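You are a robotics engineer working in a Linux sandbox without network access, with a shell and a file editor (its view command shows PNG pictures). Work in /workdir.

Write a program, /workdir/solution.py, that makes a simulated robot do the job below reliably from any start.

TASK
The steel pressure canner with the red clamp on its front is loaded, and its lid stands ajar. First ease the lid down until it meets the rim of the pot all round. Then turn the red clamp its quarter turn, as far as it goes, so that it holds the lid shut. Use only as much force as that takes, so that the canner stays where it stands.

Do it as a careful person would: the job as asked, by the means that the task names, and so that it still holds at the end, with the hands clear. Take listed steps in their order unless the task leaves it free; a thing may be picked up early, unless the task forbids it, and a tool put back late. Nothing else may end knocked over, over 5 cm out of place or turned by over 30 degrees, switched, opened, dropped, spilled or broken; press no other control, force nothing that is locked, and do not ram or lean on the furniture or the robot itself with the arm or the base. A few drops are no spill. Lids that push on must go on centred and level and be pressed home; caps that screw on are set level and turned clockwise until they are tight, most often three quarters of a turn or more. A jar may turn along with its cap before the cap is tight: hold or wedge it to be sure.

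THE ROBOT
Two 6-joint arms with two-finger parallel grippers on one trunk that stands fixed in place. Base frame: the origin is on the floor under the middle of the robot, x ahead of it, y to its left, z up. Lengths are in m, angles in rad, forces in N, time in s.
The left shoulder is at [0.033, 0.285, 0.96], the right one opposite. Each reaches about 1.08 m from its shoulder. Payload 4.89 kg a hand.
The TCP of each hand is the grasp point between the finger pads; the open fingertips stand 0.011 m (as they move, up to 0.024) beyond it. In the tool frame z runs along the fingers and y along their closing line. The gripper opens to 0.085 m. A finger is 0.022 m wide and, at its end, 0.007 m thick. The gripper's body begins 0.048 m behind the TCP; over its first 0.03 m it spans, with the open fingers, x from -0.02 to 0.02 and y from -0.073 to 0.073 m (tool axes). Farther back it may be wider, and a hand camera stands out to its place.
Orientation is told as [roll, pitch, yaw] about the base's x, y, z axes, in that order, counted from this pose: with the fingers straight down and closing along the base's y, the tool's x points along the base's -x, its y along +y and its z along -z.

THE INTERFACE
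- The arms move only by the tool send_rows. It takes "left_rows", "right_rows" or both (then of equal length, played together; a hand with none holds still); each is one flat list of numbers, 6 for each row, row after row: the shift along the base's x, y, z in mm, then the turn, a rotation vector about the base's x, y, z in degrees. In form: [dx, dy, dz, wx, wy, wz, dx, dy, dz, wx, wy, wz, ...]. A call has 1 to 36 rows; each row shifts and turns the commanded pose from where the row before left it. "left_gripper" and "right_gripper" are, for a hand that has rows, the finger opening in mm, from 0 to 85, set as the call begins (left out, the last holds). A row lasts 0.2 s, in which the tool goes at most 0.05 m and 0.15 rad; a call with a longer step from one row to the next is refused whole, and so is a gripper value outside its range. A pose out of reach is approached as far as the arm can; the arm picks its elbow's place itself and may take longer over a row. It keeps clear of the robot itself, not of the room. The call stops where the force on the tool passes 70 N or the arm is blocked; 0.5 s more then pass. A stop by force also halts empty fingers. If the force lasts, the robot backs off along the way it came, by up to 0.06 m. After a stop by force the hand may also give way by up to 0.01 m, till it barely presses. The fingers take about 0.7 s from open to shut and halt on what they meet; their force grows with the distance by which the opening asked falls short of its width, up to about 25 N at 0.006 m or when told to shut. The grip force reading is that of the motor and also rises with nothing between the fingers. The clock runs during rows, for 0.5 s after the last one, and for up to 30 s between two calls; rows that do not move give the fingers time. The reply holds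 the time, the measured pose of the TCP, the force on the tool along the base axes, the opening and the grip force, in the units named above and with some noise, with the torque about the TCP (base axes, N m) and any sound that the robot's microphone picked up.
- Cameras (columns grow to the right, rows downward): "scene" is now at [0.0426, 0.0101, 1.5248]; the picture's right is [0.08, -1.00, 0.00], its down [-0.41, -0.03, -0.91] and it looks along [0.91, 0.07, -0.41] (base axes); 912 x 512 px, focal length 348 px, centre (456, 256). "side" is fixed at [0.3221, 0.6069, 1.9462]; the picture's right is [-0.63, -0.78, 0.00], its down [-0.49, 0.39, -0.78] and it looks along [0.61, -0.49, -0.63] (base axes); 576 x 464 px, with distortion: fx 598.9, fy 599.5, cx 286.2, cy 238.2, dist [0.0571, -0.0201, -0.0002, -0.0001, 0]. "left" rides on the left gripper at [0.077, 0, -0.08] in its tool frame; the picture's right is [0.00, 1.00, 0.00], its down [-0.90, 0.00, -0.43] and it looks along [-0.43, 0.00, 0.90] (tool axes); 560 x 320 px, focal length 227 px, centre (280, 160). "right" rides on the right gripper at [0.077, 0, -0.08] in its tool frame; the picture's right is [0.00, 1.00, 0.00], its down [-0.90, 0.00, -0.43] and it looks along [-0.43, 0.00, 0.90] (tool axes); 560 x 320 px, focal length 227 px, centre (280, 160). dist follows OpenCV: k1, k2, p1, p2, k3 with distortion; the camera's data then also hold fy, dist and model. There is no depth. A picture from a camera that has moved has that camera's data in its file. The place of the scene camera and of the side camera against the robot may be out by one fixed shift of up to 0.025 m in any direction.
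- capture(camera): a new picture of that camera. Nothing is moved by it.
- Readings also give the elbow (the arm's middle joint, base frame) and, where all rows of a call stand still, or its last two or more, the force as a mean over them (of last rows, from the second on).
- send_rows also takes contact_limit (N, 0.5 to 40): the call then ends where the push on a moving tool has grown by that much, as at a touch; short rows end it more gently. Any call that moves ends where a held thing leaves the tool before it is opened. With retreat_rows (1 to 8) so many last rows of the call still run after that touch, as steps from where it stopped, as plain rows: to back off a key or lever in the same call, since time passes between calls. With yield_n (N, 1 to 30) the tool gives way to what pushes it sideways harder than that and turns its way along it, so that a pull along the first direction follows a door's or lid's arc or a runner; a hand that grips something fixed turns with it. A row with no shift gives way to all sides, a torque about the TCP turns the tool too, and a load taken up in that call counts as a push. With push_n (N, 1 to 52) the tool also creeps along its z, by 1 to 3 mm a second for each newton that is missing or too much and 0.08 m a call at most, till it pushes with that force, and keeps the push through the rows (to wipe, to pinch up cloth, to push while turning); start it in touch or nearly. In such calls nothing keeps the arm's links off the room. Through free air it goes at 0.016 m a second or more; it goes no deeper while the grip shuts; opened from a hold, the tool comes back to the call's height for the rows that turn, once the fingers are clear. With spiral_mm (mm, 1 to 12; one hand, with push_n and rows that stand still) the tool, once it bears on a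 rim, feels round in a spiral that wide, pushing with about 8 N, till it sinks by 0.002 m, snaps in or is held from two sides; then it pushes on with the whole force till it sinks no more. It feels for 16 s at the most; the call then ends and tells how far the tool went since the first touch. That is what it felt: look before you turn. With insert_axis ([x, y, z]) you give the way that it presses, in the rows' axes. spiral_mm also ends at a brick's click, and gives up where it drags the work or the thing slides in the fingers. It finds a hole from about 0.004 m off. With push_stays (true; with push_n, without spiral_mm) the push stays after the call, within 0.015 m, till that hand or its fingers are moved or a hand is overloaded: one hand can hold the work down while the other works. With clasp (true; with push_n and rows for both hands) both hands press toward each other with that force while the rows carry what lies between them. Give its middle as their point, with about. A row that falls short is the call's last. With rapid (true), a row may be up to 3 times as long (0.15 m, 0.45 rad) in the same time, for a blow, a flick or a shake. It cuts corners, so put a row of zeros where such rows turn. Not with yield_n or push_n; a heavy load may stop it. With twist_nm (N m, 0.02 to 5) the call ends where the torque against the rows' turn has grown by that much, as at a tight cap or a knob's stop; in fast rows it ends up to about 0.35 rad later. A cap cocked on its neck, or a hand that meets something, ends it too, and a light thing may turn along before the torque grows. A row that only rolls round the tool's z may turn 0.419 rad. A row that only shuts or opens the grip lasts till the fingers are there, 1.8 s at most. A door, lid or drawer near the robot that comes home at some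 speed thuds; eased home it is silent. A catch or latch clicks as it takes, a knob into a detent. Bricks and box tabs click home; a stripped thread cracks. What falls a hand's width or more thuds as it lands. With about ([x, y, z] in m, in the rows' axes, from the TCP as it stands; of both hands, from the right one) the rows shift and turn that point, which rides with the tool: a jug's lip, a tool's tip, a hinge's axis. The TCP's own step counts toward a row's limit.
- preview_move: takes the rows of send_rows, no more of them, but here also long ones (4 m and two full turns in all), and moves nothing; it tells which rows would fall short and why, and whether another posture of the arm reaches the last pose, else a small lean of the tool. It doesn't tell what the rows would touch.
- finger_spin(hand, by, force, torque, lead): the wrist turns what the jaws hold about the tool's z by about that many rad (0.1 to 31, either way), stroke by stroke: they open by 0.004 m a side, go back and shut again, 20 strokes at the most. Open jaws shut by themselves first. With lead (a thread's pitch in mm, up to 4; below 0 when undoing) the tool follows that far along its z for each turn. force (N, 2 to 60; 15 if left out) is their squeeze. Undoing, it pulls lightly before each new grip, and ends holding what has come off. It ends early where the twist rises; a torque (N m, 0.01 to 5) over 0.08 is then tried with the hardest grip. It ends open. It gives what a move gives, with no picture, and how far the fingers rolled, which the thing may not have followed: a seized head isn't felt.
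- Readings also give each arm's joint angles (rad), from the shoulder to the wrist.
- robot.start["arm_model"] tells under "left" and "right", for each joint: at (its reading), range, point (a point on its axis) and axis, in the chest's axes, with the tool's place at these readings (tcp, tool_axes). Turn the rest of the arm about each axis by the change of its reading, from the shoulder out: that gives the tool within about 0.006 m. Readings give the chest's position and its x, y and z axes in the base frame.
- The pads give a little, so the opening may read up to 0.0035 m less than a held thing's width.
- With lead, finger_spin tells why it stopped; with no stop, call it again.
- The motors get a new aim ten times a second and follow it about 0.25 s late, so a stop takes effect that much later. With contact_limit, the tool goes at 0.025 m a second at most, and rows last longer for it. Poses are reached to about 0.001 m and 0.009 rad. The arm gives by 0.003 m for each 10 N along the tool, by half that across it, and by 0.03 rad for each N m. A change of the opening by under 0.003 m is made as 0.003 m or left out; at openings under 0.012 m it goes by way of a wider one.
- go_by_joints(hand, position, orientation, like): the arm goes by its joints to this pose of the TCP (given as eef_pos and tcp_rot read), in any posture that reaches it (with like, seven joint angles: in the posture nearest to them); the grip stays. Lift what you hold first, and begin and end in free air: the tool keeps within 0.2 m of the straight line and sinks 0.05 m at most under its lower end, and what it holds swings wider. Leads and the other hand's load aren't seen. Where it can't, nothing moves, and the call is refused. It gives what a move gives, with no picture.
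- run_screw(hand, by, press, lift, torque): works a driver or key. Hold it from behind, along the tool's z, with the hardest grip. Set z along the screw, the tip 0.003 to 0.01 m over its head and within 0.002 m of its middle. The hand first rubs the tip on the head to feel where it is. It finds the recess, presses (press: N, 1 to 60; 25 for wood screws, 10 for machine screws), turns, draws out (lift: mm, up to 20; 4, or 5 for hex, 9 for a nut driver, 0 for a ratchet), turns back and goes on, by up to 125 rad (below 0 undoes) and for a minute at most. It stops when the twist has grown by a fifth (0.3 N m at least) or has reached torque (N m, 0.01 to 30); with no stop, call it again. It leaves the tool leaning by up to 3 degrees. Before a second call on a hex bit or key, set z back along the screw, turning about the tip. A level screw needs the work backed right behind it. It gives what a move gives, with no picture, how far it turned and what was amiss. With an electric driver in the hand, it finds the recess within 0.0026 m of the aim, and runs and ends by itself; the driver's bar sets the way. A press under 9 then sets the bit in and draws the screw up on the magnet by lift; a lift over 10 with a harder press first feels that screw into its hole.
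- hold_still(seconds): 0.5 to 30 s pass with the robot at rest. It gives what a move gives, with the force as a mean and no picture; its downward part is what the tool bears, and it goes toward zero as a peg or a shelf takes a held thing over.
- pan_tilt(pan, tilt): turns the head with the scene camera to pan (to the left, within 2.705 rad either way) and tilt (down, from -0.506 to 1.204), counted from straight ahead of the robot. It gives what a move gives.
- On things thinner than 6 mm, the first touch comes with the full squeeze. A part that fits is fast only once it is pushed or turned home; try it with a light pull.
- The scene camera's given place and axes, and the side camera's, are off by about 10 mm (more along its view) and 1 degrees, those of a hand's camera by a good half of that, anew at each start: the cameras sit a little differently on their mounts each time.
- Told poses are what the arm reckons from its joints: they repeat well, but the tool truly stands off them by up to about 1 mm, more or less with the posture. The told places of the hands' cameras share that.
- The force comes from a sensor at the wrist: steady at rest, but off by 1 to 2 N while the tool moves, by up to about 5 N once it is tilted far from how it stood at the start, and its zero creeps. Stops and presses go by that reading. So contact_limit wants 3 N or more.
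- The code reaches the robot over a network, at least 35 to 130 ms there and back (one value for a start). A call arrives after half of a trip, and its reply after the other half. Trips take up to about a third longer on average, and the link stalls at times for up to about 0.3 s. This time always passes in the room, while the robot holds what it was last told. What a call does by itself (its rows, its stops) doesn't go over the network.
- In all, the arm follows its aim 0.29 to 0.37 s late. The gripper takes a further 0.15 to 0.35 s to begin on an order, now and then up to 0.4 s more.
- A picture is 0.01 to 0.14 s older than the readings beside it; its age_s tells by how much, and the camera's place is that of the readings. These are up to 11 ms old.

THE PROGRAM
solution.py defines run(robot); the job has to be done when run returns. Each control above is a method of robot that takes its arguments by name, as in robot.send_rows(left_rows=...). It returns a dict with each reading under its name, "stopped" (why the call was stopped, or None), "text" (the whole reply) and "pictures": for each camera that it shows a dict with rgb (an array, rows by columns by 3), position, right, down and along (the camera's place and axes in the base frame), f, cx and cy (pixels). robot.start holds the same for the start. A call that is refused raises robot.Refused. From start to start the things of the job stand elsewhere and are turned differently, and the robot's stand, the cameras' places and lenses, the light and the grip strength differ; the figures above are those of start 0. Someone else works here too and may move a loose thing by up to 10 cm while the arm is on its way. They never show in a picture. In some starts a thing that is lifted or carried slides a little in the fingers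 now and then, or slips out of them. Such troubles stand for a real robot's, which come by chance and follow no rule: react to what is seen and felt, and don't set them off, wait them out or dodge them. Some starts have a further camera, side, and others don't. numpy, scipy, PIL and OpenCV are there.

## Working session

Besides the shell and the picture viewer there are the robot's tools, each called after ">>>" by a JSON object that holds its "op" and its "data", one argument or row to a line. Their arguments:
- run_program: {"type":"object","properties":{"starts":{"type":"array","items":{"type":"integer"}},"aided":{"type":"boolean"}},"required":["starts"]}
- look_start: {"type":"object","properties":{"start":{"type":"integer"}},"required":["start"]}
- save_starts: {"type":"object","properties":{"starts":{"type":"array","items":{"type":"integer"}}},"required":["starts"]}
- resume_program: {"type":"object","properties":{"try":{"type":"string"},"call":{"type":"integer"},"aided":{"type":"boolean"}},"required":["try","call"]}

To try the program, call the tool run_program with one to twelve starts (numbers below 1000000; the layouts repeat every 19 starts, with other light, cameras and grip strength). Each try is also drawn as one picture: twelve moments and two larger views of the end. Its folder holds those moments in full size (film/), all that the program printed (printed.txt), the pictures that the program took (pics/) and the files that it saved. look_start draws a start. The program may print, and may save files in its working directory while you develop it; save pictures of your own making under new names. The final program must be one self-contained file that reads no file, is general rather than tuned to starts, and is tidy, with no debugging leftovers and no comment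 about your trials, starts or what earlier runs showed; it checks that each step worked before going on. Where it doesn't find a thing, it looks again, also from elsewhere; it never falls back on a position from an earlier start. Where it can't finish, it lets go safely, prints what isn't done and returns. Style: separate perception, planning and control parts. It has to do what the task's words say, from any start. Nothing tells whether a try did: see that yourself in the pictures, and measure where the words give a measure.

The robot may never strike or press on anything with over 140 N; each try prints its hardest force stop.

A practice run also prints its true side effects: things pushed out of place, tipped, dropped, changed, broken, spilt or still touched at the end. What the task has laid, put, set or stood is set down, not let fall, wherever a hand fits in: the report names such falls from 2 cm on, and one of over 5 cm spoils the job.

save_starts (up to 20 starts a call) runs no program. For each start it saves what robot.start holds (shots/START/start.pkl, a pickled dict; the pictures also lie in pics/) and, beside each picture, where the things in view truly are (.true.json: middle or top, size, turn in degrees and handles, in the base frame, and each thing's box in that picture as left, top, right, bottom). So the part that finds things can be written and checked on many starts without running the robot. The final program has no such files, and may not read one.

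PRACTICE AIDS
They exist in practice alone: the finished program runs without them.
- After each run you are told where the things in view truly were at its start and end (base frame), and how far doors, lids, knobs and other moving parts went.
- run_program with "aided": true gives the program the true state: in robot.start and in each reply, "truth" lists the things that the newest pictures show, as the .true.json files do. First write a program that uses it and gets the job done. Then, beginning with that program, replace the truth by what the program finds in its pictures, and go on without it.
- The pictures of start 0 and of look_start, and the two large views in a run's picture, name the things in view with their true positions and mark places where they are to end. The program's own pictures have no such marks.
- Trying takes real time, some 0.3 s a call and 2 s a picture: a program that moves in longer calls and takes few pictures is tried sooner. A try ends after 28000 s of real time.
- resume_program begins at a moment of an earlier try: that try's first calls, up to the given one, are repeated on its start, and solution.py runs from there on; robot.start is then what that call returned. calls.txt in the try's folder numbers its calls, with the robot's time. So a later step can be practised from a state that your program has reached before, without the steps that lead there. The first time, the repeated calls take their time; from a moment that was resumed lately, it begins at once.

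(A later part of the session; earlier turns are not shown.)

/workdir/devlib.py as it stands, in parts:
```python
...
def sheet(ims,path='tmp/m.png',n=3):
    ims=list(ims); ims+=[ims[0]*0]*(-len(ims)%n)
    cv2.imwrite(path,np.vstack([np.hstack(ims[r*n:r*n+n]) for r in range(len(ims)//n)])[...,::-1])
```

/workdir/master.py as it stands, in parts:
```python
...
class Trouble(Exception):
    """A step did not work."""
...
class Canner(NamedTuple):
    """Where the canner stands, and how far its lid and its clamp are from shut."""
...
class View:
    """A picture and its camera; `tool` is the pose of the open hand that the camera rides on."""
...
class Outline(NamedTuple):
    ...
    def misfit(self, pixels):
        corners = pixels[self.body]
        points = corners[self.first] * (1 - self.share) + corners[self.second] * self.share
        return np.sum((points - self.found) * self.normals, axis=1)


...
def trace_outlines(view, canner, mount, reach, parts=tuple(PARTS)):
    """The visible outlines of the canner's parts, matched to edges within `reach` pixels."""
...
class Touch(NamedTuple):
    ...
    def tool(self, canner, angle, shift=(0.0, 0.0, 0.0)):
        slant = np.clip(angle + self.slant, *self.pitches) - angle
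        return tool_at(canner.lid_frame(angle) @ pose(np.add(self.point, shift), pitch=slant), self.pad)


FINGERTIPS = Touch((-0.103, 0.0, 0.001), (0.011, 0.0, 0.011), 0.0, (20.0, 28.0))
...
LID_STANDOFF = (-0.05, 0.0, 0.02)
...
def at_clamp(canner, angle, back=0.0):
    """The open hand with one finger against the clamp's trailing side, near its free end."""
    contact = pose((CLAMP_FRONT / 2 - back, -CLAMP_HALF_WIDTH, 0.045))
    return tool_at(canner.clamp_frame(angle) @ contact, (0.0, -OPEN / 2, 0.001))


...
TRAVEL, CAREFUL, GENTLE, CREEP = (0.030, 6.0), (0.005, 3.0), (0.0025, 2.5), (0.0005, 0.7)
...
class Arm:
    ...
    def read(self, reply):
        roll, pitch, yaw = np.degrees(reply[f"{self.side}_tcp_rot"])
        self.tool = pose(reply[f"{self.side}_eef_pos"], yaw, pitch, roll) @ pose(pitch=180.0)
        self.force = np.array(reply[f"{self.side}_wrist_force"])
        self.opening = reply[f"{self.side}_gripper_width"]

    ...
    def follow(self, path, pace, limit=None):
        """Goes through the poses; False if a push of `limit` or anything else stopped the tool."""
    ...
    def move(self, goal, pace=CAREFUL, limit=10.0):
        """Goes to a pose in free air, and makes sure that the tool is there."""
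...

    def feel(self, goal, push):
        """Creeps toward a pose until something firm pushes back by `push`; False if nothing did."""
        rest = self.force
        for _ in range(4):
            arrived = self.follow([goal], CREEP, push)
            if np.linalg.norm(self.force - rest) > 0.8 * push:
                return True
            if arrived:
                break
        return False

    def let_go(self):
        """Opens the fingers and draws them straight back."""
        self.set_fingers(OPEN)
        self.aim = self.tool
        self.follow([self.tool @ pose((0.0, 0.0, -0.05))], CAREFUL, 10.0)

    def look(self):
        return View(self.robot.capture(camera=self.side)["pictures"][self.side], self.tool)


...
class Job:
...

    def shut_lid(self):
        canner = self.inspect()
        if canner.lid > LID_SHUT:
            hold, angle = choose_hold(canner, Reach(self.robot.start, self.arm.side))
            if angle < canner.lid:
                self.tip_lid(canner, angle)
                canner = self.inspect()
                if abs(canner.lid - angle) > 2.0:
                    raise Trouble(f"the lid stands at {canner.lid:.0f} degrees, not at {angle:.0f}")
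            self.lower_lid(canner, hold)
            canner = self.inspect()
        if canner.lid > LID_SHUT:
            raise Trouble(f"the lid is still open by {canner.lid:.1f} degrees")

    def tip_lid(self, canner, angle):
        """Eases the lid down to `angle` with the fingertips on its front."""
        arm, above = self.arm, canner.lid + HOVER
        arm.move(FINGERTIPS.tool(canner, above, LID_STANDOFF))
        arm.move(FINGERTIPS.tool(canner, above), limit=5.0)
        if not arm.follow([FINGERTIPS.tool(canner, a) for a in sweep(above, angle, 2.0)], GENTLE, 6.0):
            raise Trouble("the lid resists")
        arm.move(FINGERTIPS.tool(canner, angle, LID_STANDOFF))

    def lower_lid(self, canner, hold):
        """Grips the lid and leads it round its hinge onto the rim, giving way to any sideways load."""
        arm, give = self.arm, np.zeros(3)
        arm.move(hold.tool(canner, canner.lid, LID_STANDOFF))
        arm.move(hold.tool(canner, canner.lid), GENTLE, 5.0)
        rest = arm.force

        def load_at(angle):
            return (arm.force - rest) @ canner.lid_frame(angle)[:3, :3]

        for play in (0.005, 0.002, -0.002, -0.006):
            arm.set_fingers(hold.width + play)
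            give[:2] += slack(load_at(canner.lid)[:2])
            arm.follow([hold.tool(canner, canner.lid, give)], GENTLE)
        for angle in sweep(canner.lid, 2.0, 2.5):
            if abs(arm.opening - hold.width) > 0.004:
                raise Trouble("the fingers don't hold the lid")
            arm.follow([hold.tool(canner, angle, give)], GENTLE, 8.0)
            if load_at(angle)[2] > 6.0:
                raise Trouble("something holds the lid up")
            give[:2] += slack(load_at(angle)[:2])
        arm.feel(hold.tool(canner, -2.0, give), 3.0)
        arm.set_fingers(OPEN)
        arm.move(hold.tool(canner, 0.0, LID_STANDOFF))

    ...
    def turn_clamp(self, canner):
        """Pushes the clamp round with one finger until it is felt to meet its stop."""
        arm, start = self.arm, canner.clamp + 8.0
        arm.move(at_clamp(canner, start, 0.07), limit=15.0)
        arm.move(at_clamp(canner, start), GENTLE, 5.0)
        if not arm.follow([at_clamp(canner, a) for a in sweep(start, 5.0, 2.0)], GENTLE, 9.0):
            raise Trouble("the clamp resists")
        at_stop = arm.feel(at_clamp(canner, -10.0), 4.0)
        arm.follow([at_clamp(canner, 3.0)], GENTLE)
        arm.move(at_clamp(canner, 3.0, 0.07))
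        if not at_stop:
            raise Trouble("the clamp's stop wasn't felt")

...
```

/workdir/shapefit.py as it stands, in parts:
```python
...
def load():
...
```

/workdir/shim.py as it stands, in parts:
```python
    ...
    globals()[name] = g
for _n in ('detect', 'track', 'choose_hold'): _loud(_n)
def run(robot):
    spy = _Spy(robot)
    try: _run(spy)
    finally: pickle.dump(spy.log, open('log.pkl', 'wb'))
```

View /workdir/runs/006_start2/film.png

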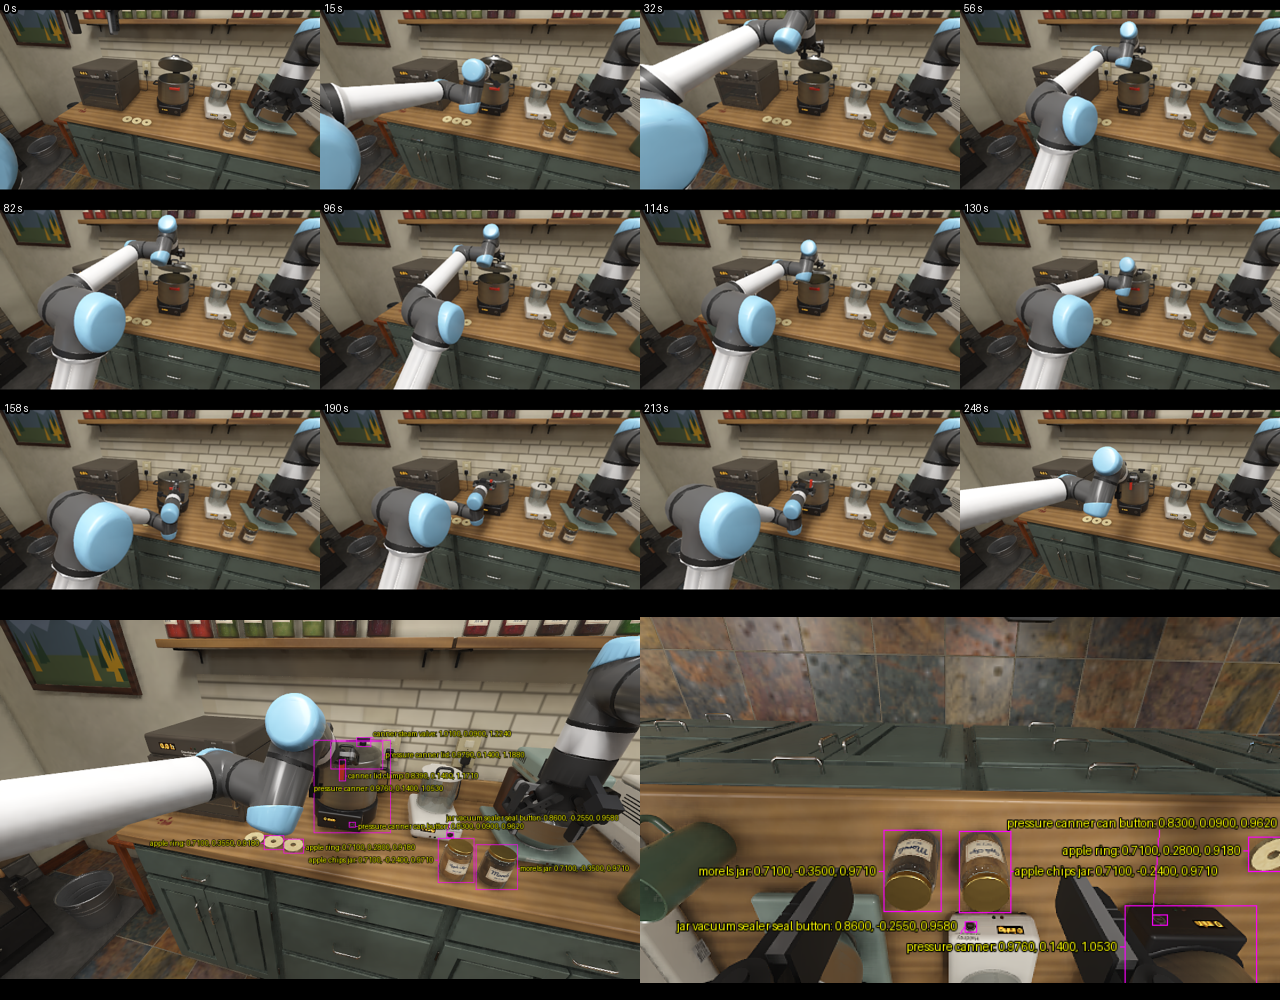

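```bash
cd /workdir && python - <<'EOF'
s=open('master.py').read()
a=s.index('    def feel(self'); b=s.index('    def let_go(self')
s=s[:a]+'''    def feel(self, goal, push):
        """Creeps toward a pose until `push` stops the tool twice at one place; False if it never does."""
        stops = []
        while len(stops) < 5 and not self.follow([goal], CREEP, push):
            stops.append(self.tool[:3, 3])
            if len(stops) > 1 and np.linalg.norm(stops[-1] - stops[-2]) < 0.001:
                return True
        return False

'''+s[b:]
s=s.replace('''    def shut_lid(self):''','''    def approach(self, part, standoff, goal):
        """Brings the open hand up to a part, after a last look from the standoff."""
        self.arm.move(standoff, limit=15.0)
        if (support(self.arm.look(), self.canner, self.mount, part, 4.0) or 0.0) < 0.0:
            raise Trouble(f"the {part} is no longer where it was")
        self.arm.move(goal, GENTLE, 5.0)

    def shut_lid(self):''')
s=s.replace('''        arm.move(FINGERTIPS.tool(canner, above, LID_STANDOFF))
        arm.move(FINGERTIPS.tool(canner, above), limit=5.0)
''','''        self.approach("lid", FINGERTIPS.tool(canner, above, LID_STANDOFF), FINGERTIPS.tool(canner, above))
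''')
s=s.replace('''        arm.move(hold.tool(canner, canner.lid, LID_STANDOFF))
        arm.move(hold.tool(canner, canner.lid), GENTLE, 5.0)
''','''        self.approach("lid", hold.tool(canner, canner.lid, LID_STANDOFF), hold.tool(canner, canner.lid))
''')
s=s.replace('''        arm.move(at_clamp(canner, start, 0.07), limit=15.0)
        arm.move(at_clamp(canner, start), GENTLE, 5.0)
''','''        self.approach("clamp", at_clamp(canner, start, 0.07), at_clamp(canner, start))
''')
s=s.replace("arm.feel(at_clamp(canner, -10.0), 4.0)","arm.feel(at_clamp(canner, -10.0), 4.5)")
open('master.py','w').write(s)
t=open('shim.py').read()
t=t.replace("for _n in (","""_support = support
def support(view, canner, mount, part, tolerance=1.25):
    r = _support(view, canner, mount, part, tolerance)
    if sys._getframe(1).f_code.co_name == 'approach':
        print('  ## standoff', part, r); _STAND.append((view, canner, mount, part))
    return r
_STAND = []
for _n in (""")
t=t.replace("    finally: pickle.dump(spy.log, open('log.pkl', 'wb'))","""    finally:
        pickle.dump(spy.log, open('log.pkl', 'wb'))
        pickle.dump([(v.__dict__, tuple(c), m, p) for v, c, m, p in _STAND], open('stand.pkl', 'wb'))""")
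open('shim.py','w').write(t)
EOF
cat master.py shim.py > solution.py
```

```text
(no output)
```

>>> {"op": "run_program", "data": {
  "starts": [0,1,3],
  "aided": true
}}

```text
start 0: the program ran to its end; ended at 209 s after 76 calls; force stops 0; side effects: none; picture: runs/007_start0/film.png
truly, at the start (base frame, m): pressure canner lid middle [1.009, 0.183, 1.266], turned to 33.1 degrees (shut 0.0, open 100.0); canner lid clamp middle [0.851, 0.15, 1.145], turned to 90.0 degrees (shut 0.0, open 90.0); pressure canner middle [0.988, 0.182, 1.053], turned -88.0 degrees; morels jar middle [0.71, -0.3, 0.971], turned -90.0 degrees; apple chips jar middle [0.71, -0.19, 0.971], turned -90.0 degrees; stand mixer dial middle [0.849, -0.5, 1.179], turned to 0.0 degrees (shut 0.0, open 180.0); jar vacuum sealer seal button middle [0.86, -0.205, 0.958], slid to -0.0 (shut 0.0, open 0.002)
truly, at the end (base frame, m): pressure canner lid middle [0.99, 0.182, 1.188], turned to -0.0 degrees (shut 0.0, open 100.0); canner lid clamp middle [0.85, 0.176, 1.171], turned to -0.0 degrees (shut 0.0, open 90.0); pressure canner middle [0.988, 0.182, 1.053], turned -88.0 degrees; morels jar middle [0.71, -0.3, 0.971], turned -90.0 degrees; apple chips jar middle [0.71, -0.19, 0.971], turned -90.0 degrees; pressure canner can button middle [0.844, 0.126, 0.962], slid to -0.0 (shut 0.0, open 0.002); canner steam valve middle [1.023, 0.133, 1.224], turned to 0.0 degrees (shut 0.0, open 90.0); stand mixer dial middle [0.849, -0.5, 1.179], turned to 0.0 degrees (shut 0.0, open 180.0); apple ring middle [0.71, 0.33, 0.918], turned 180.0 degrees; wax beans jar middle [0.989, 0.224, 1.062], turned -178.0 degrees; salsa jar middle [0.993, 0.14, 1.062], turned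 -178.0 degrees; apple ring middle [0.71, 0.405, 0.918], turned 180.0 degrees; jar vacuum sealer seal button middle [0.86, -0.205, 0.958], slid to -0.0 (shut 0.0, open 0.002)
truly, parts that move: pressure canner lid turns from 0 (shut) to 100 (open) degrees: 33.1 at the start, -0 to 33.1 on the way, -0 at the end; canner lid clamp turns from 0 (shut) to 90 (open) degrees: 90 at the start, -0 to 90 on the way, -0 at the end; stand mixer dial turns from 0 (shut) to 180 (open) degrees: 0 at the start, 0 to 0 on the way, 0 at the end; jar vacuum sealer seal button slides from 0 (shut) to 2 (open) mm: -0 at the start, -0 to -0 on the way, -0 at the end; pressure canner can button slides from 0 (shut) to 2 (open) mm: -0 at the start, -0 to -0 on the way, -0 at the end; canner steam valve turns from 0 (shut) to 90 (open) degrees: 0 at the start, 0 to 0 on the way, 0 at the end; jar vacuum sealer lid turns from 0 (shut) to 100 (open) degrees: -0 at the start, -0 to -0 on the way, -0 at the end; canning tool top drawer slides from 0 (shut) to 404 (open) mm: 0 at the start, 0 to 0 on the way, 0 at the end
.182, 1.053]]  
  ## track [0.992, 0.1826, 1.1946, 2.4674, -0.3281, 90.1139] 0.2s
follow<move<approach 159.9 36  [0.7749, 0.1284, 1.1798] F [1.9, 1.4, 0.7] w 0.0851 0.1 el 1.627 [-0.0, 90.0, [0.988, 0.182, 1.053]]  
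follow<move<approach 161.6 5  [0.7781, 0.1257, 1.1715] F [1.9, 1.2, 1.0] w 0.0851 0.0 el 1.627 [-0.0, 90.0, [0.988, 0.182, 1.053]]  
follow<move<approach 163.1 4  [0.7792, 0.1242, 1.1716] F [1.8, 1.1, 1.0] w 0.0851 0.1 el 1.625 [-0.0, 90.0, [0.988, 0.182, 1.053]]  
  ## standoff clamp 0.9763787217882876
follow<move<approach 170.2 32  [0.8487, 0.1271, 1.1717] F [2.2, 0.5, 0.9] w 0.0851 0.1 el 1.415 [-0.0, 90.0, [0.988, 0.182, 1.053]]  
follow<turn_clamp<shut_clamp 178.1 36  [0.8463, 0.1797, 1.2005] F [2.1, -1.3, 0.3] w 0.0851 1.1 el 1.489 [-0.0, 33.5, [0.988, 0.182, 1.053]]  
follow<turn_clamp<shut_clamp 182.1 17  [0.8442, 0.2054, 1.1929] F [2.4, -1.7, 1.0] w 0.0851 0.9 el 1.539 [-0.0, 5.6, [0.988, 0.182, 1.053]]  
follow<feel<turn_clamp 186.0 33  [0.8449, 0.2097, 1.1881] F [2.0, -2.5, 0.2] w 0.0851 0.5 el 1.548 [-0.0, -0.0, [0.988, 0.182, 1.053]]  stopped in row 17 (left hand): the force on the tool changed by as muc
follow<feel<turn_clamp 187.6 21  [0.8449, 0.2091, 1.1871] F [2.4, -3.3, -0.7] w 0.0851 1.0 el 1.548 [-0.0, -0.0, [0.988, 0.182, 1.053]]  stopped in row 5 (left hand): the force on the tool changed by as much
follow<feel<turn_clamp 188.6 21  [0.8449, 0.209, 1.1876] F [2.6, -3.0, -0.3] w 0.0851 0.4 el 1.546 [-0.0, -0.0, [0.988, 0.182, 1.053]]  stopped in row 2 (left hand): the force on the tool changed by as much
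follow<turn_clamp<shut_clamp 190.5 6  [0.8451, 0.2088, 1.1927] F [1.9, 1.0, 1.2] w 0.0851 0.0 el 1.539 [-0.0, -0.0, [0.988, 0.182, 1.053]]  
follow<move<turn_clamp 194.8 18  [0.7752, 0.2055, 1.1927] F [2.0, 0.9, 1.0] w 0.0851 0.2 el 1.751 [-0.0, -0.0, [0.988, 0.182, 1.053]]  
follow<move<turn_clamp 196.2 4  [0.7752, 0.2046, 1.1916] F [1.7, 0.9, 1.1] w 0.0851 0.1 el 1.751 [-0.0, -0.0, [0.988, 0.182, 1.053]]  
follow<move<inspect 202.7 29  [0.7211, 0.1707, 1.3057] F [2.2, 1.1, 1.0] w 0.0851 0.1 el 1.47 [-0.0, -0.0, [0.988, 0.182, 1.053]]  
follow<move<inspect 204.1 4  [0.7219, 0.1709, 1.3046] F [1.7, 1.3, 1.5] w 0.0851 0.0 el 1.463 [-0.0, -0.0, [0.988, 0.182, 1.053]]  
  ## track [0.9922, 0.1827, 1.1948, 2.3691, -0.1956, 0.4003] 0.1s
follow<move<stand_clear 209.4 22  [0.6332, 0.1676, 1.2856] F [2.1, 1.0, 1.8] w 0.0851 0.0 el 1.761 [-0.0, -0.0, [0.988, 0.182, 1.053]]  
Done: the lid is -0.2 and the clamp 0.4 degrees from shut.

start 1: the program ran to its end; ended at 215 s after 75 calls; force stops 0; side effects: none; picture: runs/007_start1/film.png
truly, at the start (base frame, m): pressure canner lid middle [0.994, 0.202, 1.266], turned to 33.1 degrees (shut 0.0, open 100.0); canner lid clamp middle [0.833, 0.191, 1.145], turned to 90.0 degrees (shut 0.0, open 90.0); pressure canner middle [0.973, 0.204, 1.053], turned -95.0 degrees; morels jar middle [0.71, -0.3, 0.971], turned -90.0 degrees; apple chips jar middle [0.71, -0.19, 0.971], turned -90.0 degrees; stand mixer dial middle [0.849, -0.5, 1.179], turned to 0.0 degrees (shut 0.0, open 180.0); jar vacuum sealer seal button middle [0.86, -0.205, 0.958], slid to -0.0 (shut 0.0, open 0.002)
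truly, at the end (base frame, m): pressure canner lid middle [0.975, 0.204, 1.188], turned to -0.0 degrees (shut 0.0, open 100.0); canner lid clamp middle [0.836, 0.217, 1.171], turned to 0.0 degrees (shut 0.0, open 90.0); pressure canner middle [0.973, 0.204, 1.053], turned -95.0 degrees; morels jar middle [0.71, -0.3, 0.971], turned -90.0 degrees; apple chips jar middle [0.71, -0.19, 0.971], turned -90.0 degrees; apple ring middle [0.71, 0.33, 0.918], turned 180.0 degrees; pressure canner can button middle [0.822, 0.168, 0.962], slid to -0.0 (shut 0.0, open 0.002); canner steam valve middle [1.001, 0.151, 1.224], turned to 0.0 degrees (shut 0.0, open 90.0); apple ring middle [0.71, 0.405, 0.918], turned 180.0 degrees; wax beans jar middle [0.98, 0.246, 1.062], turned 175.0 degrees; salsa jar middle [0.972, 0.162, 1.062], turned 175.0 degrees; dehydrator dial middle [0.789, 0.64, 1.21], turned to 0.0 degrees (shut 0.0, open 180.0); apple ring middle [0.71, 0.48, 0.918], turned 180.0 degrees; jar vacuum sealer seal button middle [0.86, -0.205, 0.958], slid to -0.0 (shut 0.0, open 0.002)
truly, parts that move: pressure canner lid turns from 0 (shut) to 100 (open) degrees: 33.1 at the start, -0 to 33.1 on the way, -0 at the end; canner lid clamp turns from 0 (shut) to 90 (open) degrees: 90 at the start, -0 to 90 on the way, 0 at the end; stand mixer dial turns from 0 (shut) to 180 (open) degrees: 0 at the start, 0 to 0 on the way, 0 at the end; jar vacuum sealer seal button slides from 0 (shut) to 2 (open) mm: -0 at the start, -0 to -0 on the way, -0 at the end; pressure canner can button slides from 0 (shut) to 2 (open) mm: -0 at the start, -0 to -0 on the way, -0 at the end; canner steam valve turns from 0 (shut) to 90 (open) degrees: 0 at the start, 0 to 0 on the way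, 0 at the end; dehydrator dial turns from 0 (shut) to 180 (open) degrees: 0 at the start, 0 to 0 on the way, 0 at the end; jar vacuum sealer lid turns from 0 (shut) to 100 (open) degrees: -0 at the start, -0 to -0 on the way, -0 at the end
.602 [-0.0, 90.0, [0.973, 0.204, 1.053]]  
follow<move<inspect 157.1 4  [0.7078, 0.231, 1.3048] F [3.2, -2.0, 1.0] w 0.085 0.0 el 1.597 [-0.0, 90.0, [0.973, 0.204, 1.053]]  
  ## track [0.9763, 0.2054, 1.1945, -5.4226, -0.0701, 89.7351] 0.1s
follow<move<inspect 158.9 4  [0.7078, 0.231, 1.3048] F [2.9, -1.9, 1.3] w 0.085 0.0 el 1.597 [-0.0, 90.0, [0.973, 0.204, 1.053]]  
  ## track [0.9764, 0.2054, 1.1945, -5.4324, -0.1215, 89.7712] 0.1s
follow<move<approach 167.2 36  [0.7542, 0.1814, 1.1793] F [5.0, -4.4, 4.0] w 0.085 0.1 el 1.826 [-0.0, 90.0, [0.973, 0.204, 1.053]]  
follow<move<approach 168.9 5  [0.7569, 0.178, 1.1713] F [4.8, -4.0, 4.2] w 0.085 0.1 el 1.824 [-0.0, 90.0, [0.973, 0.204, 1.053]]  
  ## standoff clamp 0.9701279286864101
follow<move<approach 176.2 32  [0.827, 0.1726, 1.1713] F [5.0, -4.0, 3.9] w 0.085 0.0 el 1.607 [-0.0, 90.0, [0.973, 0.204, 1.053]]  
follow<move<approach 177.8 4  [0.827, 0.1693, 1.1715] F [5.3, -4.0, 3.8] w 0.085 0.0 el 1.607 [-0.0, 90.0, [0.973, 0.204, 1.053]]  
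follow<turn_clamp<shut_clamp 185.7 36  [0.8321, 0.2227, 1.2003] F [5.2, -4.3, 2.9] w 0.085 0.6 el 1.632 [-0.0, 32.8, [0.973, 0.204, 1.053]]  
follow<turn_clamp<shut_clamp 189.9 17  [0.8348, 0.2479, 1.1926] F [4.6, -8.0, 4.0] w 0.085 0.8 el 1.655 [-0.0, 4.8, [0.973, 0.204, 1.053]]  
follow<feel<turn_clamp 193.5 33  [0.8352, 0.2516, 1.1887] F [4.8, -5.8, 3.4] w 0.085 0.6 el 1.66 [-0.0, -0.0, [0.973, 0.204, 1.053]]  stopped in row 15 (left hand): the force on the tool changed by as muc
follow<feel<turn_clamp 194.9 23  [0.8353, 0.2513, 1.189] F [5.9, -5.4, 2.6] w 0.085 0.5 el 1.66 [-0.0, -0.0, [0.973, 0.204, 1.053]]  stopped in row 4 (left hand): the force on the tool changed by as much
follow<turn_clamp<shut_clamp 196.9 6  [0.8348, 0.2512, 1.1916] F [5.2, -4.4, 3.7] w 0.085 0.1 el 1.656 [-0.0, -0.0, [0.973, 0.204, 1.053]]  
follow<move<turn_clamp 201.2 18  [0.7657, 0.257, 1.1914] F [5.8, -4.0, 4.0] w 0.085 0.0 el 1.873 [-0.0, 0.0, [0.973, 0.204, 1.053]]  
follow<move<inspect 207.8 29  [0.7083, 0.2311, 1.3062] F [3.4, -2.6, 1.5] w 0.085 0.0 el 1.597 [-0.0, 0.0, [0.973, 0.204, 1.053]]  
follow<move<inspect 209.4 4  [0.7083, 0.2313, 1.304] F [2.8, -2.6, 1.7] w 0.085 0.1 el 1.597 [-0.0, 0.0, [0.973, 0.204, 1.053]]  
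  ## track [0.9769, 0.2055, 1.1942, -5.5577, 0.1541, 0.4374] 0.1s
follow<move<stand_clear 214.8 22  [0.6186, 0.2402, 1.2832] F [3.4, -2.5, 2.3] w 0.085 0.1 el 1.902 [-0.0, 0.0, [0.973, 0.204, 1.053]]  
Done: the lid is 0.2 and the clamp 0.4 degrees from shut.

start 3: the program ran to its end; ended at 210 s after 71 calls; force stops 0; side effects: none; picture: runs/007_start3/film.png
truly, at the start (base frame, m): pressure canner lid middle [1.001, 0.14, 1.27], turned to 35.0 degrees (shut 0.0, open 100.0); canner lid clamp middle [0.839, 0.114, 1.145], turned to 90.0 degrees (shut 0.0, open 90.0); pressure canner middle [0.976, 0.14, 1.053], turned -90.0 degrees; apple chips jar middle [0.71, -0.24, 0.971], turned -90.0 degrees; morels jar middle [0.71, -0.35, 0.971], turned -90.0 degrees; stand mixer dial middle [0.849, -0.55, 1.179], turned to 0.0 degrees (shut 0.0, open 180.0); jar vacuum sealer seal button middle [0.86, -0.255, 0.958], slid to -0.0 (shut 0.0, open 0.002)
truly, at the end (base frame, m): pressure canner lid middle [0.979, 0.14, 1.188], turned to -0.0 degrees (shut 0.0, open 100.0); canner lid clamp middle [0.839, 0.14, 1.171], turned to -0.0 degrees (shut 0.0, open 90.0); pressure canner middle [0.976, 0.14, 1.053], turned -90.0 degrees; apple chips jar middle [0.71, -0.24, 0.971], turned -90.0 degrees; morels jar middle [0.71, -0.35, 0.971], turned -90.0 degrees; pressure canner can button middle [0.83, 0.09, 0.962], slid to -0.0 (shut 0.0, open 0.002); canner steam valve middle [1.01, 0.09, 1.224], turned to 0.0 degrees (shut 0.0, open 90.0); apple ring middle [0.71, 0.28, 0.918], turned 180.0 degrees; salsa jar middle [0.98, 0.098, 1.062], turned 180.0 degrees; wax beans jar middle [0.98, 0.182, 1.062], turned 180.0 degrees; stand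 mixer dial middle [0.849, -0.55, 1.179], turned to 0.0 degrees (shut 0.0, open 180.0); apple ring middle [0.71, 0.355, 0.918], turned 180.0 degrees; jar vacuum sealer seal button middle [0.86, -0.255, 0.958], slid to -0.0 (shut 0.0, open 0.002)
truly, parts that move: pressure canner lid turns from 0 (shut) to 100 (open) degrees: 35 at the start, -0 to 35 on the way, -0 at the end; canner lid clamp turns from 0 (shut) to 90 (open) degrees: 90 at the start, -0 to 90 on the way, -0 at the end; stand mixer dial turns from 0 (shut) to 180 (open) degrees: 0 at the start, 0 to 0 on the way, 0 at the end; jar vacuum sealer seal button slides from 0 (shut) to 2 (open) mm: -0 at the start, -0 to -0 on the way, -0 at the end; pressure canner can button slides from 0 (shut) to 2 (open) mm: -0 at the start, -0 to -0 on the way, -0 at the end; canner steam valve turns from 0 (shut) to 90 (open) degrees: 0 at the start, 0 to 0 on the way, 0 at the end; jar vacuum sealer lid turns from 0 (shut) to 100 (open) degrees: -0 at the start, -0 to -0 on the way, -0 at the end; dehydrator dial turns from 0 (shut) to 180 (open) degrees: 0 at the start, 0 to 0 on the way, 0 at the end
 0.0853 0.1 el 1.464 [-0.0, 90.0, [0.976, 0.14, 1.053]]  
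  ## track [0.9793, 0.1389, 1.196, -0.0783, -0.5082, 90.299] 0.2s
follow<move<inspect 151.6 4  [0.7083, 0.138, 1.3057] F [1.5, 2.2, 0.3] w 0.0853 0.0 el 1.466 [-0.0, 90.0, [0.976, 0.14, 1.053]]  
follow<move<inspect 153.2 4  [0.7091, 0.14, 1.3062] F [1.4, 2.4, 0.6] w 0.0853 0.1 el 1.468 [-0.0, 90.0, [0.976, 0.14, 1.053]]  
  ## track [0.9798, 0.139, 1.1956, 0.054, -0.2783, 89.963] 0.1s
follow<move<approach 161.4 36  [0.762, 0.0939, 1.1803] F [1.5, 4.2, 2.3] w 0.0853 0.1 el 1.62 [-0.0, 90.0, [0.976, 0.14, 1.053]]  
follow<move<approach 163.1 5  [0.7654, 0.0913, 1.1734] F [1.9, 4.3, 1.8] w 0.0853 0.1 el 1.623 [-0.0, 90.0, [0.976, 0.14, 1.053]]  
follow<move<approach 164.7 4  [0.7649, 0.0896, 1.1723] F [2.0, 4.2, 1.4] w 0.0853 0.0 el 1.621 [-0.0, 90.0, [0.976, 0.14, 1.053]]  
  ## standoff clamp 0.9092973555434513
follow<move<approach 171.8 31  [0.8347, 0.0894, 1.1725] F [1.9, 3.9, 1.7] w 0.0853 0.0 el 1.412 [-0.0, 90.0, [0.976, 0.14, 1.053]]  
follow<turn_clamp<shut_clamp 179.8 36  [0.8349, 0.1419, 1.2015] F [2.3, 1.0, 1.4] w 0.0853 0.9 el 1.485 [-0.0, 34.4, [0.976, 0.14, 1.053]]  
follow<turn_clamp<shut_clamp 183.9 17  [0.8347, 0.1678, 1.1935] F [2.2, 2.8, 1.4] w 0.0853 0.3 el 1.534 [-0.0, 7.1, [0.976, 0.14, 1.053]]  
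follow<feel<turn_clamp 188.5 33  [0.8347, 0.173, 1.188] F [2.4, 0.9, 0.5] w 0.0853 0.8 el 1.548 [-0.0, -0.0, [0.976, 0.14, 1.053]]  stopped in row 20 (left hand): the force on the tool changed by as muc
follow<feel<turn_clamp 189.9 19  [0.8346, 0.1727, 1.1879] F [1.8, 0.6, 0.4] w 0.0853 0.7 el 1.546 [-0.0, -0.0, [0.976, 0.14, 1.053]]  stopped in row 4 (left hand): the force on the tool changed by as much
follow<turn_clamp<shut_clamp 192.1 7  [0.8349, 0.1704, 1.1934] F [2.1, 4.5, 1.5] w 0.0853 0.1 el 1.534 [-0.0, -0.0, [0.976, 0.14, 1.053]]  
follow<move<turn_clamp 196.2 17  [0.7646, 0.1707, 1.193] F [2.1, 4.0, 2.0] w 0.0853 0.1 el 1.747 [-0.0, -0.0, [0.976, 0.14, 1.053]]  
follow<move<inspect 202.8 29  [0.7101, 0.1396, 1.3076] F [2.1, 2.8, 0.3] w 0.0853 0.0 el 1.459 [-0.0, -0.0, [0.976, 0.14, 1.053]]  
follow<move<inspect 204.3 4  [0.7102, 0.1387, 1.306] F [1.8, 2.6, 0.4] w 0.0853 0.0 el 1.457 [-0.0, -0.0, [0.976, 0.14, 1.053]]  
  ## track [0.98, 0.1392, 1.1956, 0.0776, -0.3824, -0.3157] 0.2s
follow<move<stand_clear 209.7 22  [0.6204, 0.1388, 1.2846] F [2.0, 2.1, 1.1] w 0.0853 0.1 el 1.756 [-0.0, -0.0, [0.976, 0.14, 1.053]]  
Done: the lid is -0.4 and the clamp -0.3 degrees from shut.
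```

```bash
cd /workdir; for i in 0 1 3; do echo "== $i"; grep -c -i thud runs/007_start$i/printed.txt; grep -E 'lower_lid|tip_lid|standoff|Trouble' runs/007_start$i/printed.txt | sed 's/stopped in row/STOP/; s/(left hand): the force.*//; s/<shut_lid//; s/follow<//; s/, 90.0, \[/ [/' | awk '{$2="";$3=""; print}' | sed 's/\[0\.[0-9]*, 0\.[0-9]*, 1\.[0-9]*\] F/F/' | cut -c1-130 | { [ $i = 1 ] && cat || grep -E 'standoff|feel|tip_lid|Trouble'; }; done
cat > t_stand.py <<'EOF'
from devlib import *
import sys
ims=[]
for run in sys.argv[1:]:
    for d,c,m,p in pickle.load(open(f'runs/{run}/stand.pkl','rb')):
        v=S.View.__new__(S.View); v.__dict__.update(d); c=S.Canner(*c)
        out=[]
        for r in (0.005,0.01,0.02,0.05,0.1):
            vals=[S.support(v,c._replace(x=c.x+r*np.cos(a),y=c.y+r*np.sin(a)),m,p,4.0) or 0 for a in np.radians(np.arange(0,360,45))]
            out.append('%.2f/%.2f'%(np.median(vals),max(vals)))
        print(run,p,'%.2f'%S.support(v,c,m,p,4.0),out)
        im=np.uint8(v.image).copy(); ol,pix=S.trace_outlines(v,c,m,8,[p])
        for o in ol:
            e=o.misfit(pix)
            for q,ee in zip(o.found+e[:,None]*o.normals,e): cv2.circle(im,tuple(np.round(q).astype(int)),1,(0,255,0) if abs(ee)<3 else (255,0,255),-1)
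        ims.append(im)
sheet(ims)
EOF
python t_stand.py 007_start0 007_start1 007_start3
```

```text
== 0
0
tip_lid   F [2.1, 1.0, 1.3] w 0.0851 0.1 el 0.965 [25.9 [0.988, 0.182, 1.053]]
move<tip_lid   F [2.0, 1.3, 1.2] w 0.0851 0.1 el 1.002 [25.9 [0.988, 0.182, 1.053]]
move<tip_lid   F [2.3, 1.4, 0.9] w 0.0851 0.2 el 0.991 [25.9 [0.988, 0.182, 1.053]]
feel<lower_lid   F [3.0, -0.3, 1.7] w 0.0583 24.3 el 1.091 [-0.0 [0.988, 0.182, 1.053]] STOP 13
feel<lower_lid   F [2.5, 0.7, 2.0] w 0.0583 24.3 el 1.091 [-0.0 [0.988, 0.182, 1.053]] STOP 3
== 1
0
##   0.8949535973749544
tip_lid   F [4.1, -2.5, 1.9] w 0.085 0.0 el 1.1 [26.1 [0.973, 0.204, 1.053]]
move<tip_lid   F [3.4, -3.1, 1.9] w 0.085 0.1 el 1.134 [26.1 [0.973, 0.204, 1.053]]
##   0.8201306103246259
set_fingers<lower_lid   63.0 F [2.4, -1.4, 1.5] w 0.0632 0.1 el 0.611 [26.1 [0.973, 0.204, 1.053]]
lower_lid   F [2.7, -1.6, 1.2] w 0.0632 0.1 el 0.611 [26.1 [0.973, 0.204, 1.053]]
set_fingers<lower_lid   60.00000000000001 F [2.0, -3.1, 0.6] w 0.0605 0.5 el 0.613 [26.0 [0.973, 0.204, 1.053]]
lower_lid   F [2.2, -3.5, 0.5] w 0.0605 1.2 el 0.611 [26.0 [0.973, 0.204, 1.053]]
set_fingers<lower_lid   56.0 F [0.8, -5.1, 1.0] w 0.0589 16.6 el 0.62 [25.8 [0.973, 0.204, 1.053]]
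lower_lid   F [1.0, -5.3, 0.8] w 0.0589 16.7 el 0.62 [25.8 [0.973, 0.204, 1.053]]
set_fingers<lower_lid   52.00000000000001 F [0.1, -4.5, 1.2] w 0.0589 21.7 el 0.614 [25.7 [0.973, 0.204, 1.053]]
lower_lid   F [0.0, -5.7, 0.9] w 0.0589 22.1 el 0.614 [25.7 [0.973, 0.204, 1.053]]
lower_lid   F [4.0, -7.0, 1.6] w 0.0589 21.7 el 0.737 [23.6 [0.973, 0.204, 1.053]]
lower_lid   F [3.3, -5.7, 1.4] w 0.0589 21.8 el 0.843 [20.9 [0.973, 0.204, 1.053]]
lower_lid   F [4.3, -4.9, 1.9] w 0.0589 22.3 el 0.922 [18.7 [0.973, 0.204, 1.053]]
lower_lid   F [3.4, -4.9, 2.0] w 0.0589 22.2 el 1.004 [16.1 [0.973, 0.204, 1.053]]
lower_lid   F [4.8, -2.2, 2.3] w 0.0589 22.0 el 1.068 [13.8 [0.973, 0.204, 1.053]]
lower_lid   F [3.9, -3.3, 2.2] w 0.0589 22.0 el 1.124 [11.3 [0.973, 0.204, 1.053]]
lower_lid   F [3.6, -2.3, 1.7] w 0.0589 22.1 el 1.148 [9.0 [0.973, 0.204, 1.053]]
lower_lid   F [4.8, -4.6, 2.5] w 0.0589 22.2 el 1.173 [6.7 [0.973, 0.204, 1.053]]
lower_lid   F [3.0, -6.9, 2.5] w 0.0589 22.0 el 1.196 [4.3 [0.973, 0.204, 1.053]]
lower_lid   F [4.7, -2.7, 1.8] w 0.0589 21.6 el 1.216 [1.7 [0.973, 0.204, 1.053]]
feel<lower_lid   F [4.1, -3.0, 1.7] w 0.0589 22.0 el 1.232 [-0.0 [0.973, 0.204, 1.053]] STOP 14
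feel<lower_lid   F [4.4, -1.8, 1.5] w 0.0589 21.5 el 1.23 [-0.0 [0.973, 0.204, 1.053]] STOP 3
set_fingers<lower_lid   85.0 F [3.6, -2.7, 1.8] w 0.085 0.0 el 1.234 [-0.0 [0.973, 0.204, 1.053]]
move<lower_lid   F [4.2, -2.8, 1.8] w 0.085 0.1 el 1.382 [-0.0 [0.973, 0.204, 1.053]]
##   0.9701279286864101
== 3
0
tip_lid   F [2.6, 2.3, 1.1] w 0.0853 0.0 el 0.949 [26.4 [0.976, 0.14, 1.053]]
move<tip_lid   F [2.0, 2.6, 0.3] w 0.0853 0.0 el 0.983 [26.4 [0.976, 0.14, 1.053]]
feel<lower_lid   F [5.2, 2.3, 2.0] w 0.0585 18.6 el 1.091 [-0.0 [0.976, 0.14, 1.053]] STOP 13
feel<lower_lid   F [2.9, 2.3, 2.0] w 0.0585 19.0 el 1.089 [-0.0 [0.976, 0.14, 1.053]] STOP 4
007_start0 lid 0.91 ['0.69/0.75', '0.49/0.62', '0.29/0.52', '0.27/0.36', '0.28/0.45']
007_start0 lid 0.85 ['0.58/0.64', '0.42/0.50', '0.28/0.35', '0.22/0.30', '0.20/0.38']
007_start0 clamp 0.98 ['0.75/0.87', '0.52/0.70', '0.20/0.59', '0.04/0.44', '0.06/0.30']
007_start1 lid 0.89 ['0.65/0.69', '0.41/0.63', '0.31/0.50', '0.29/0.35', '0.24/0.32']
007_start1 lid 0.82 ['0.55/0.62', '0.43/0.51', '0.30/0.33', '0.23/0.38', '0.22/0.37']
007_start1 clamp 0.97 ['0.75/0.83', '0.51/0.71', '0.20/0.64', '0.06/0.35', '0.09/0.26']
007_start3 lid 0.90 ['0.65/0.72', '0.37/0.65', '0.31/0.55', '0.29/0.45', '0.30/0.41']
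007_start3 lid 0.89 ['0.55/0.63', '0.42/0.48', '0.31/0.33', '0.24/0.27', '0.24/0.30']
007_start3 clamp 0.91 ['0.68/0.82', '0.58/0.64', '0.26/0.59', '0.10/0.43', '0.08/0.26']
```

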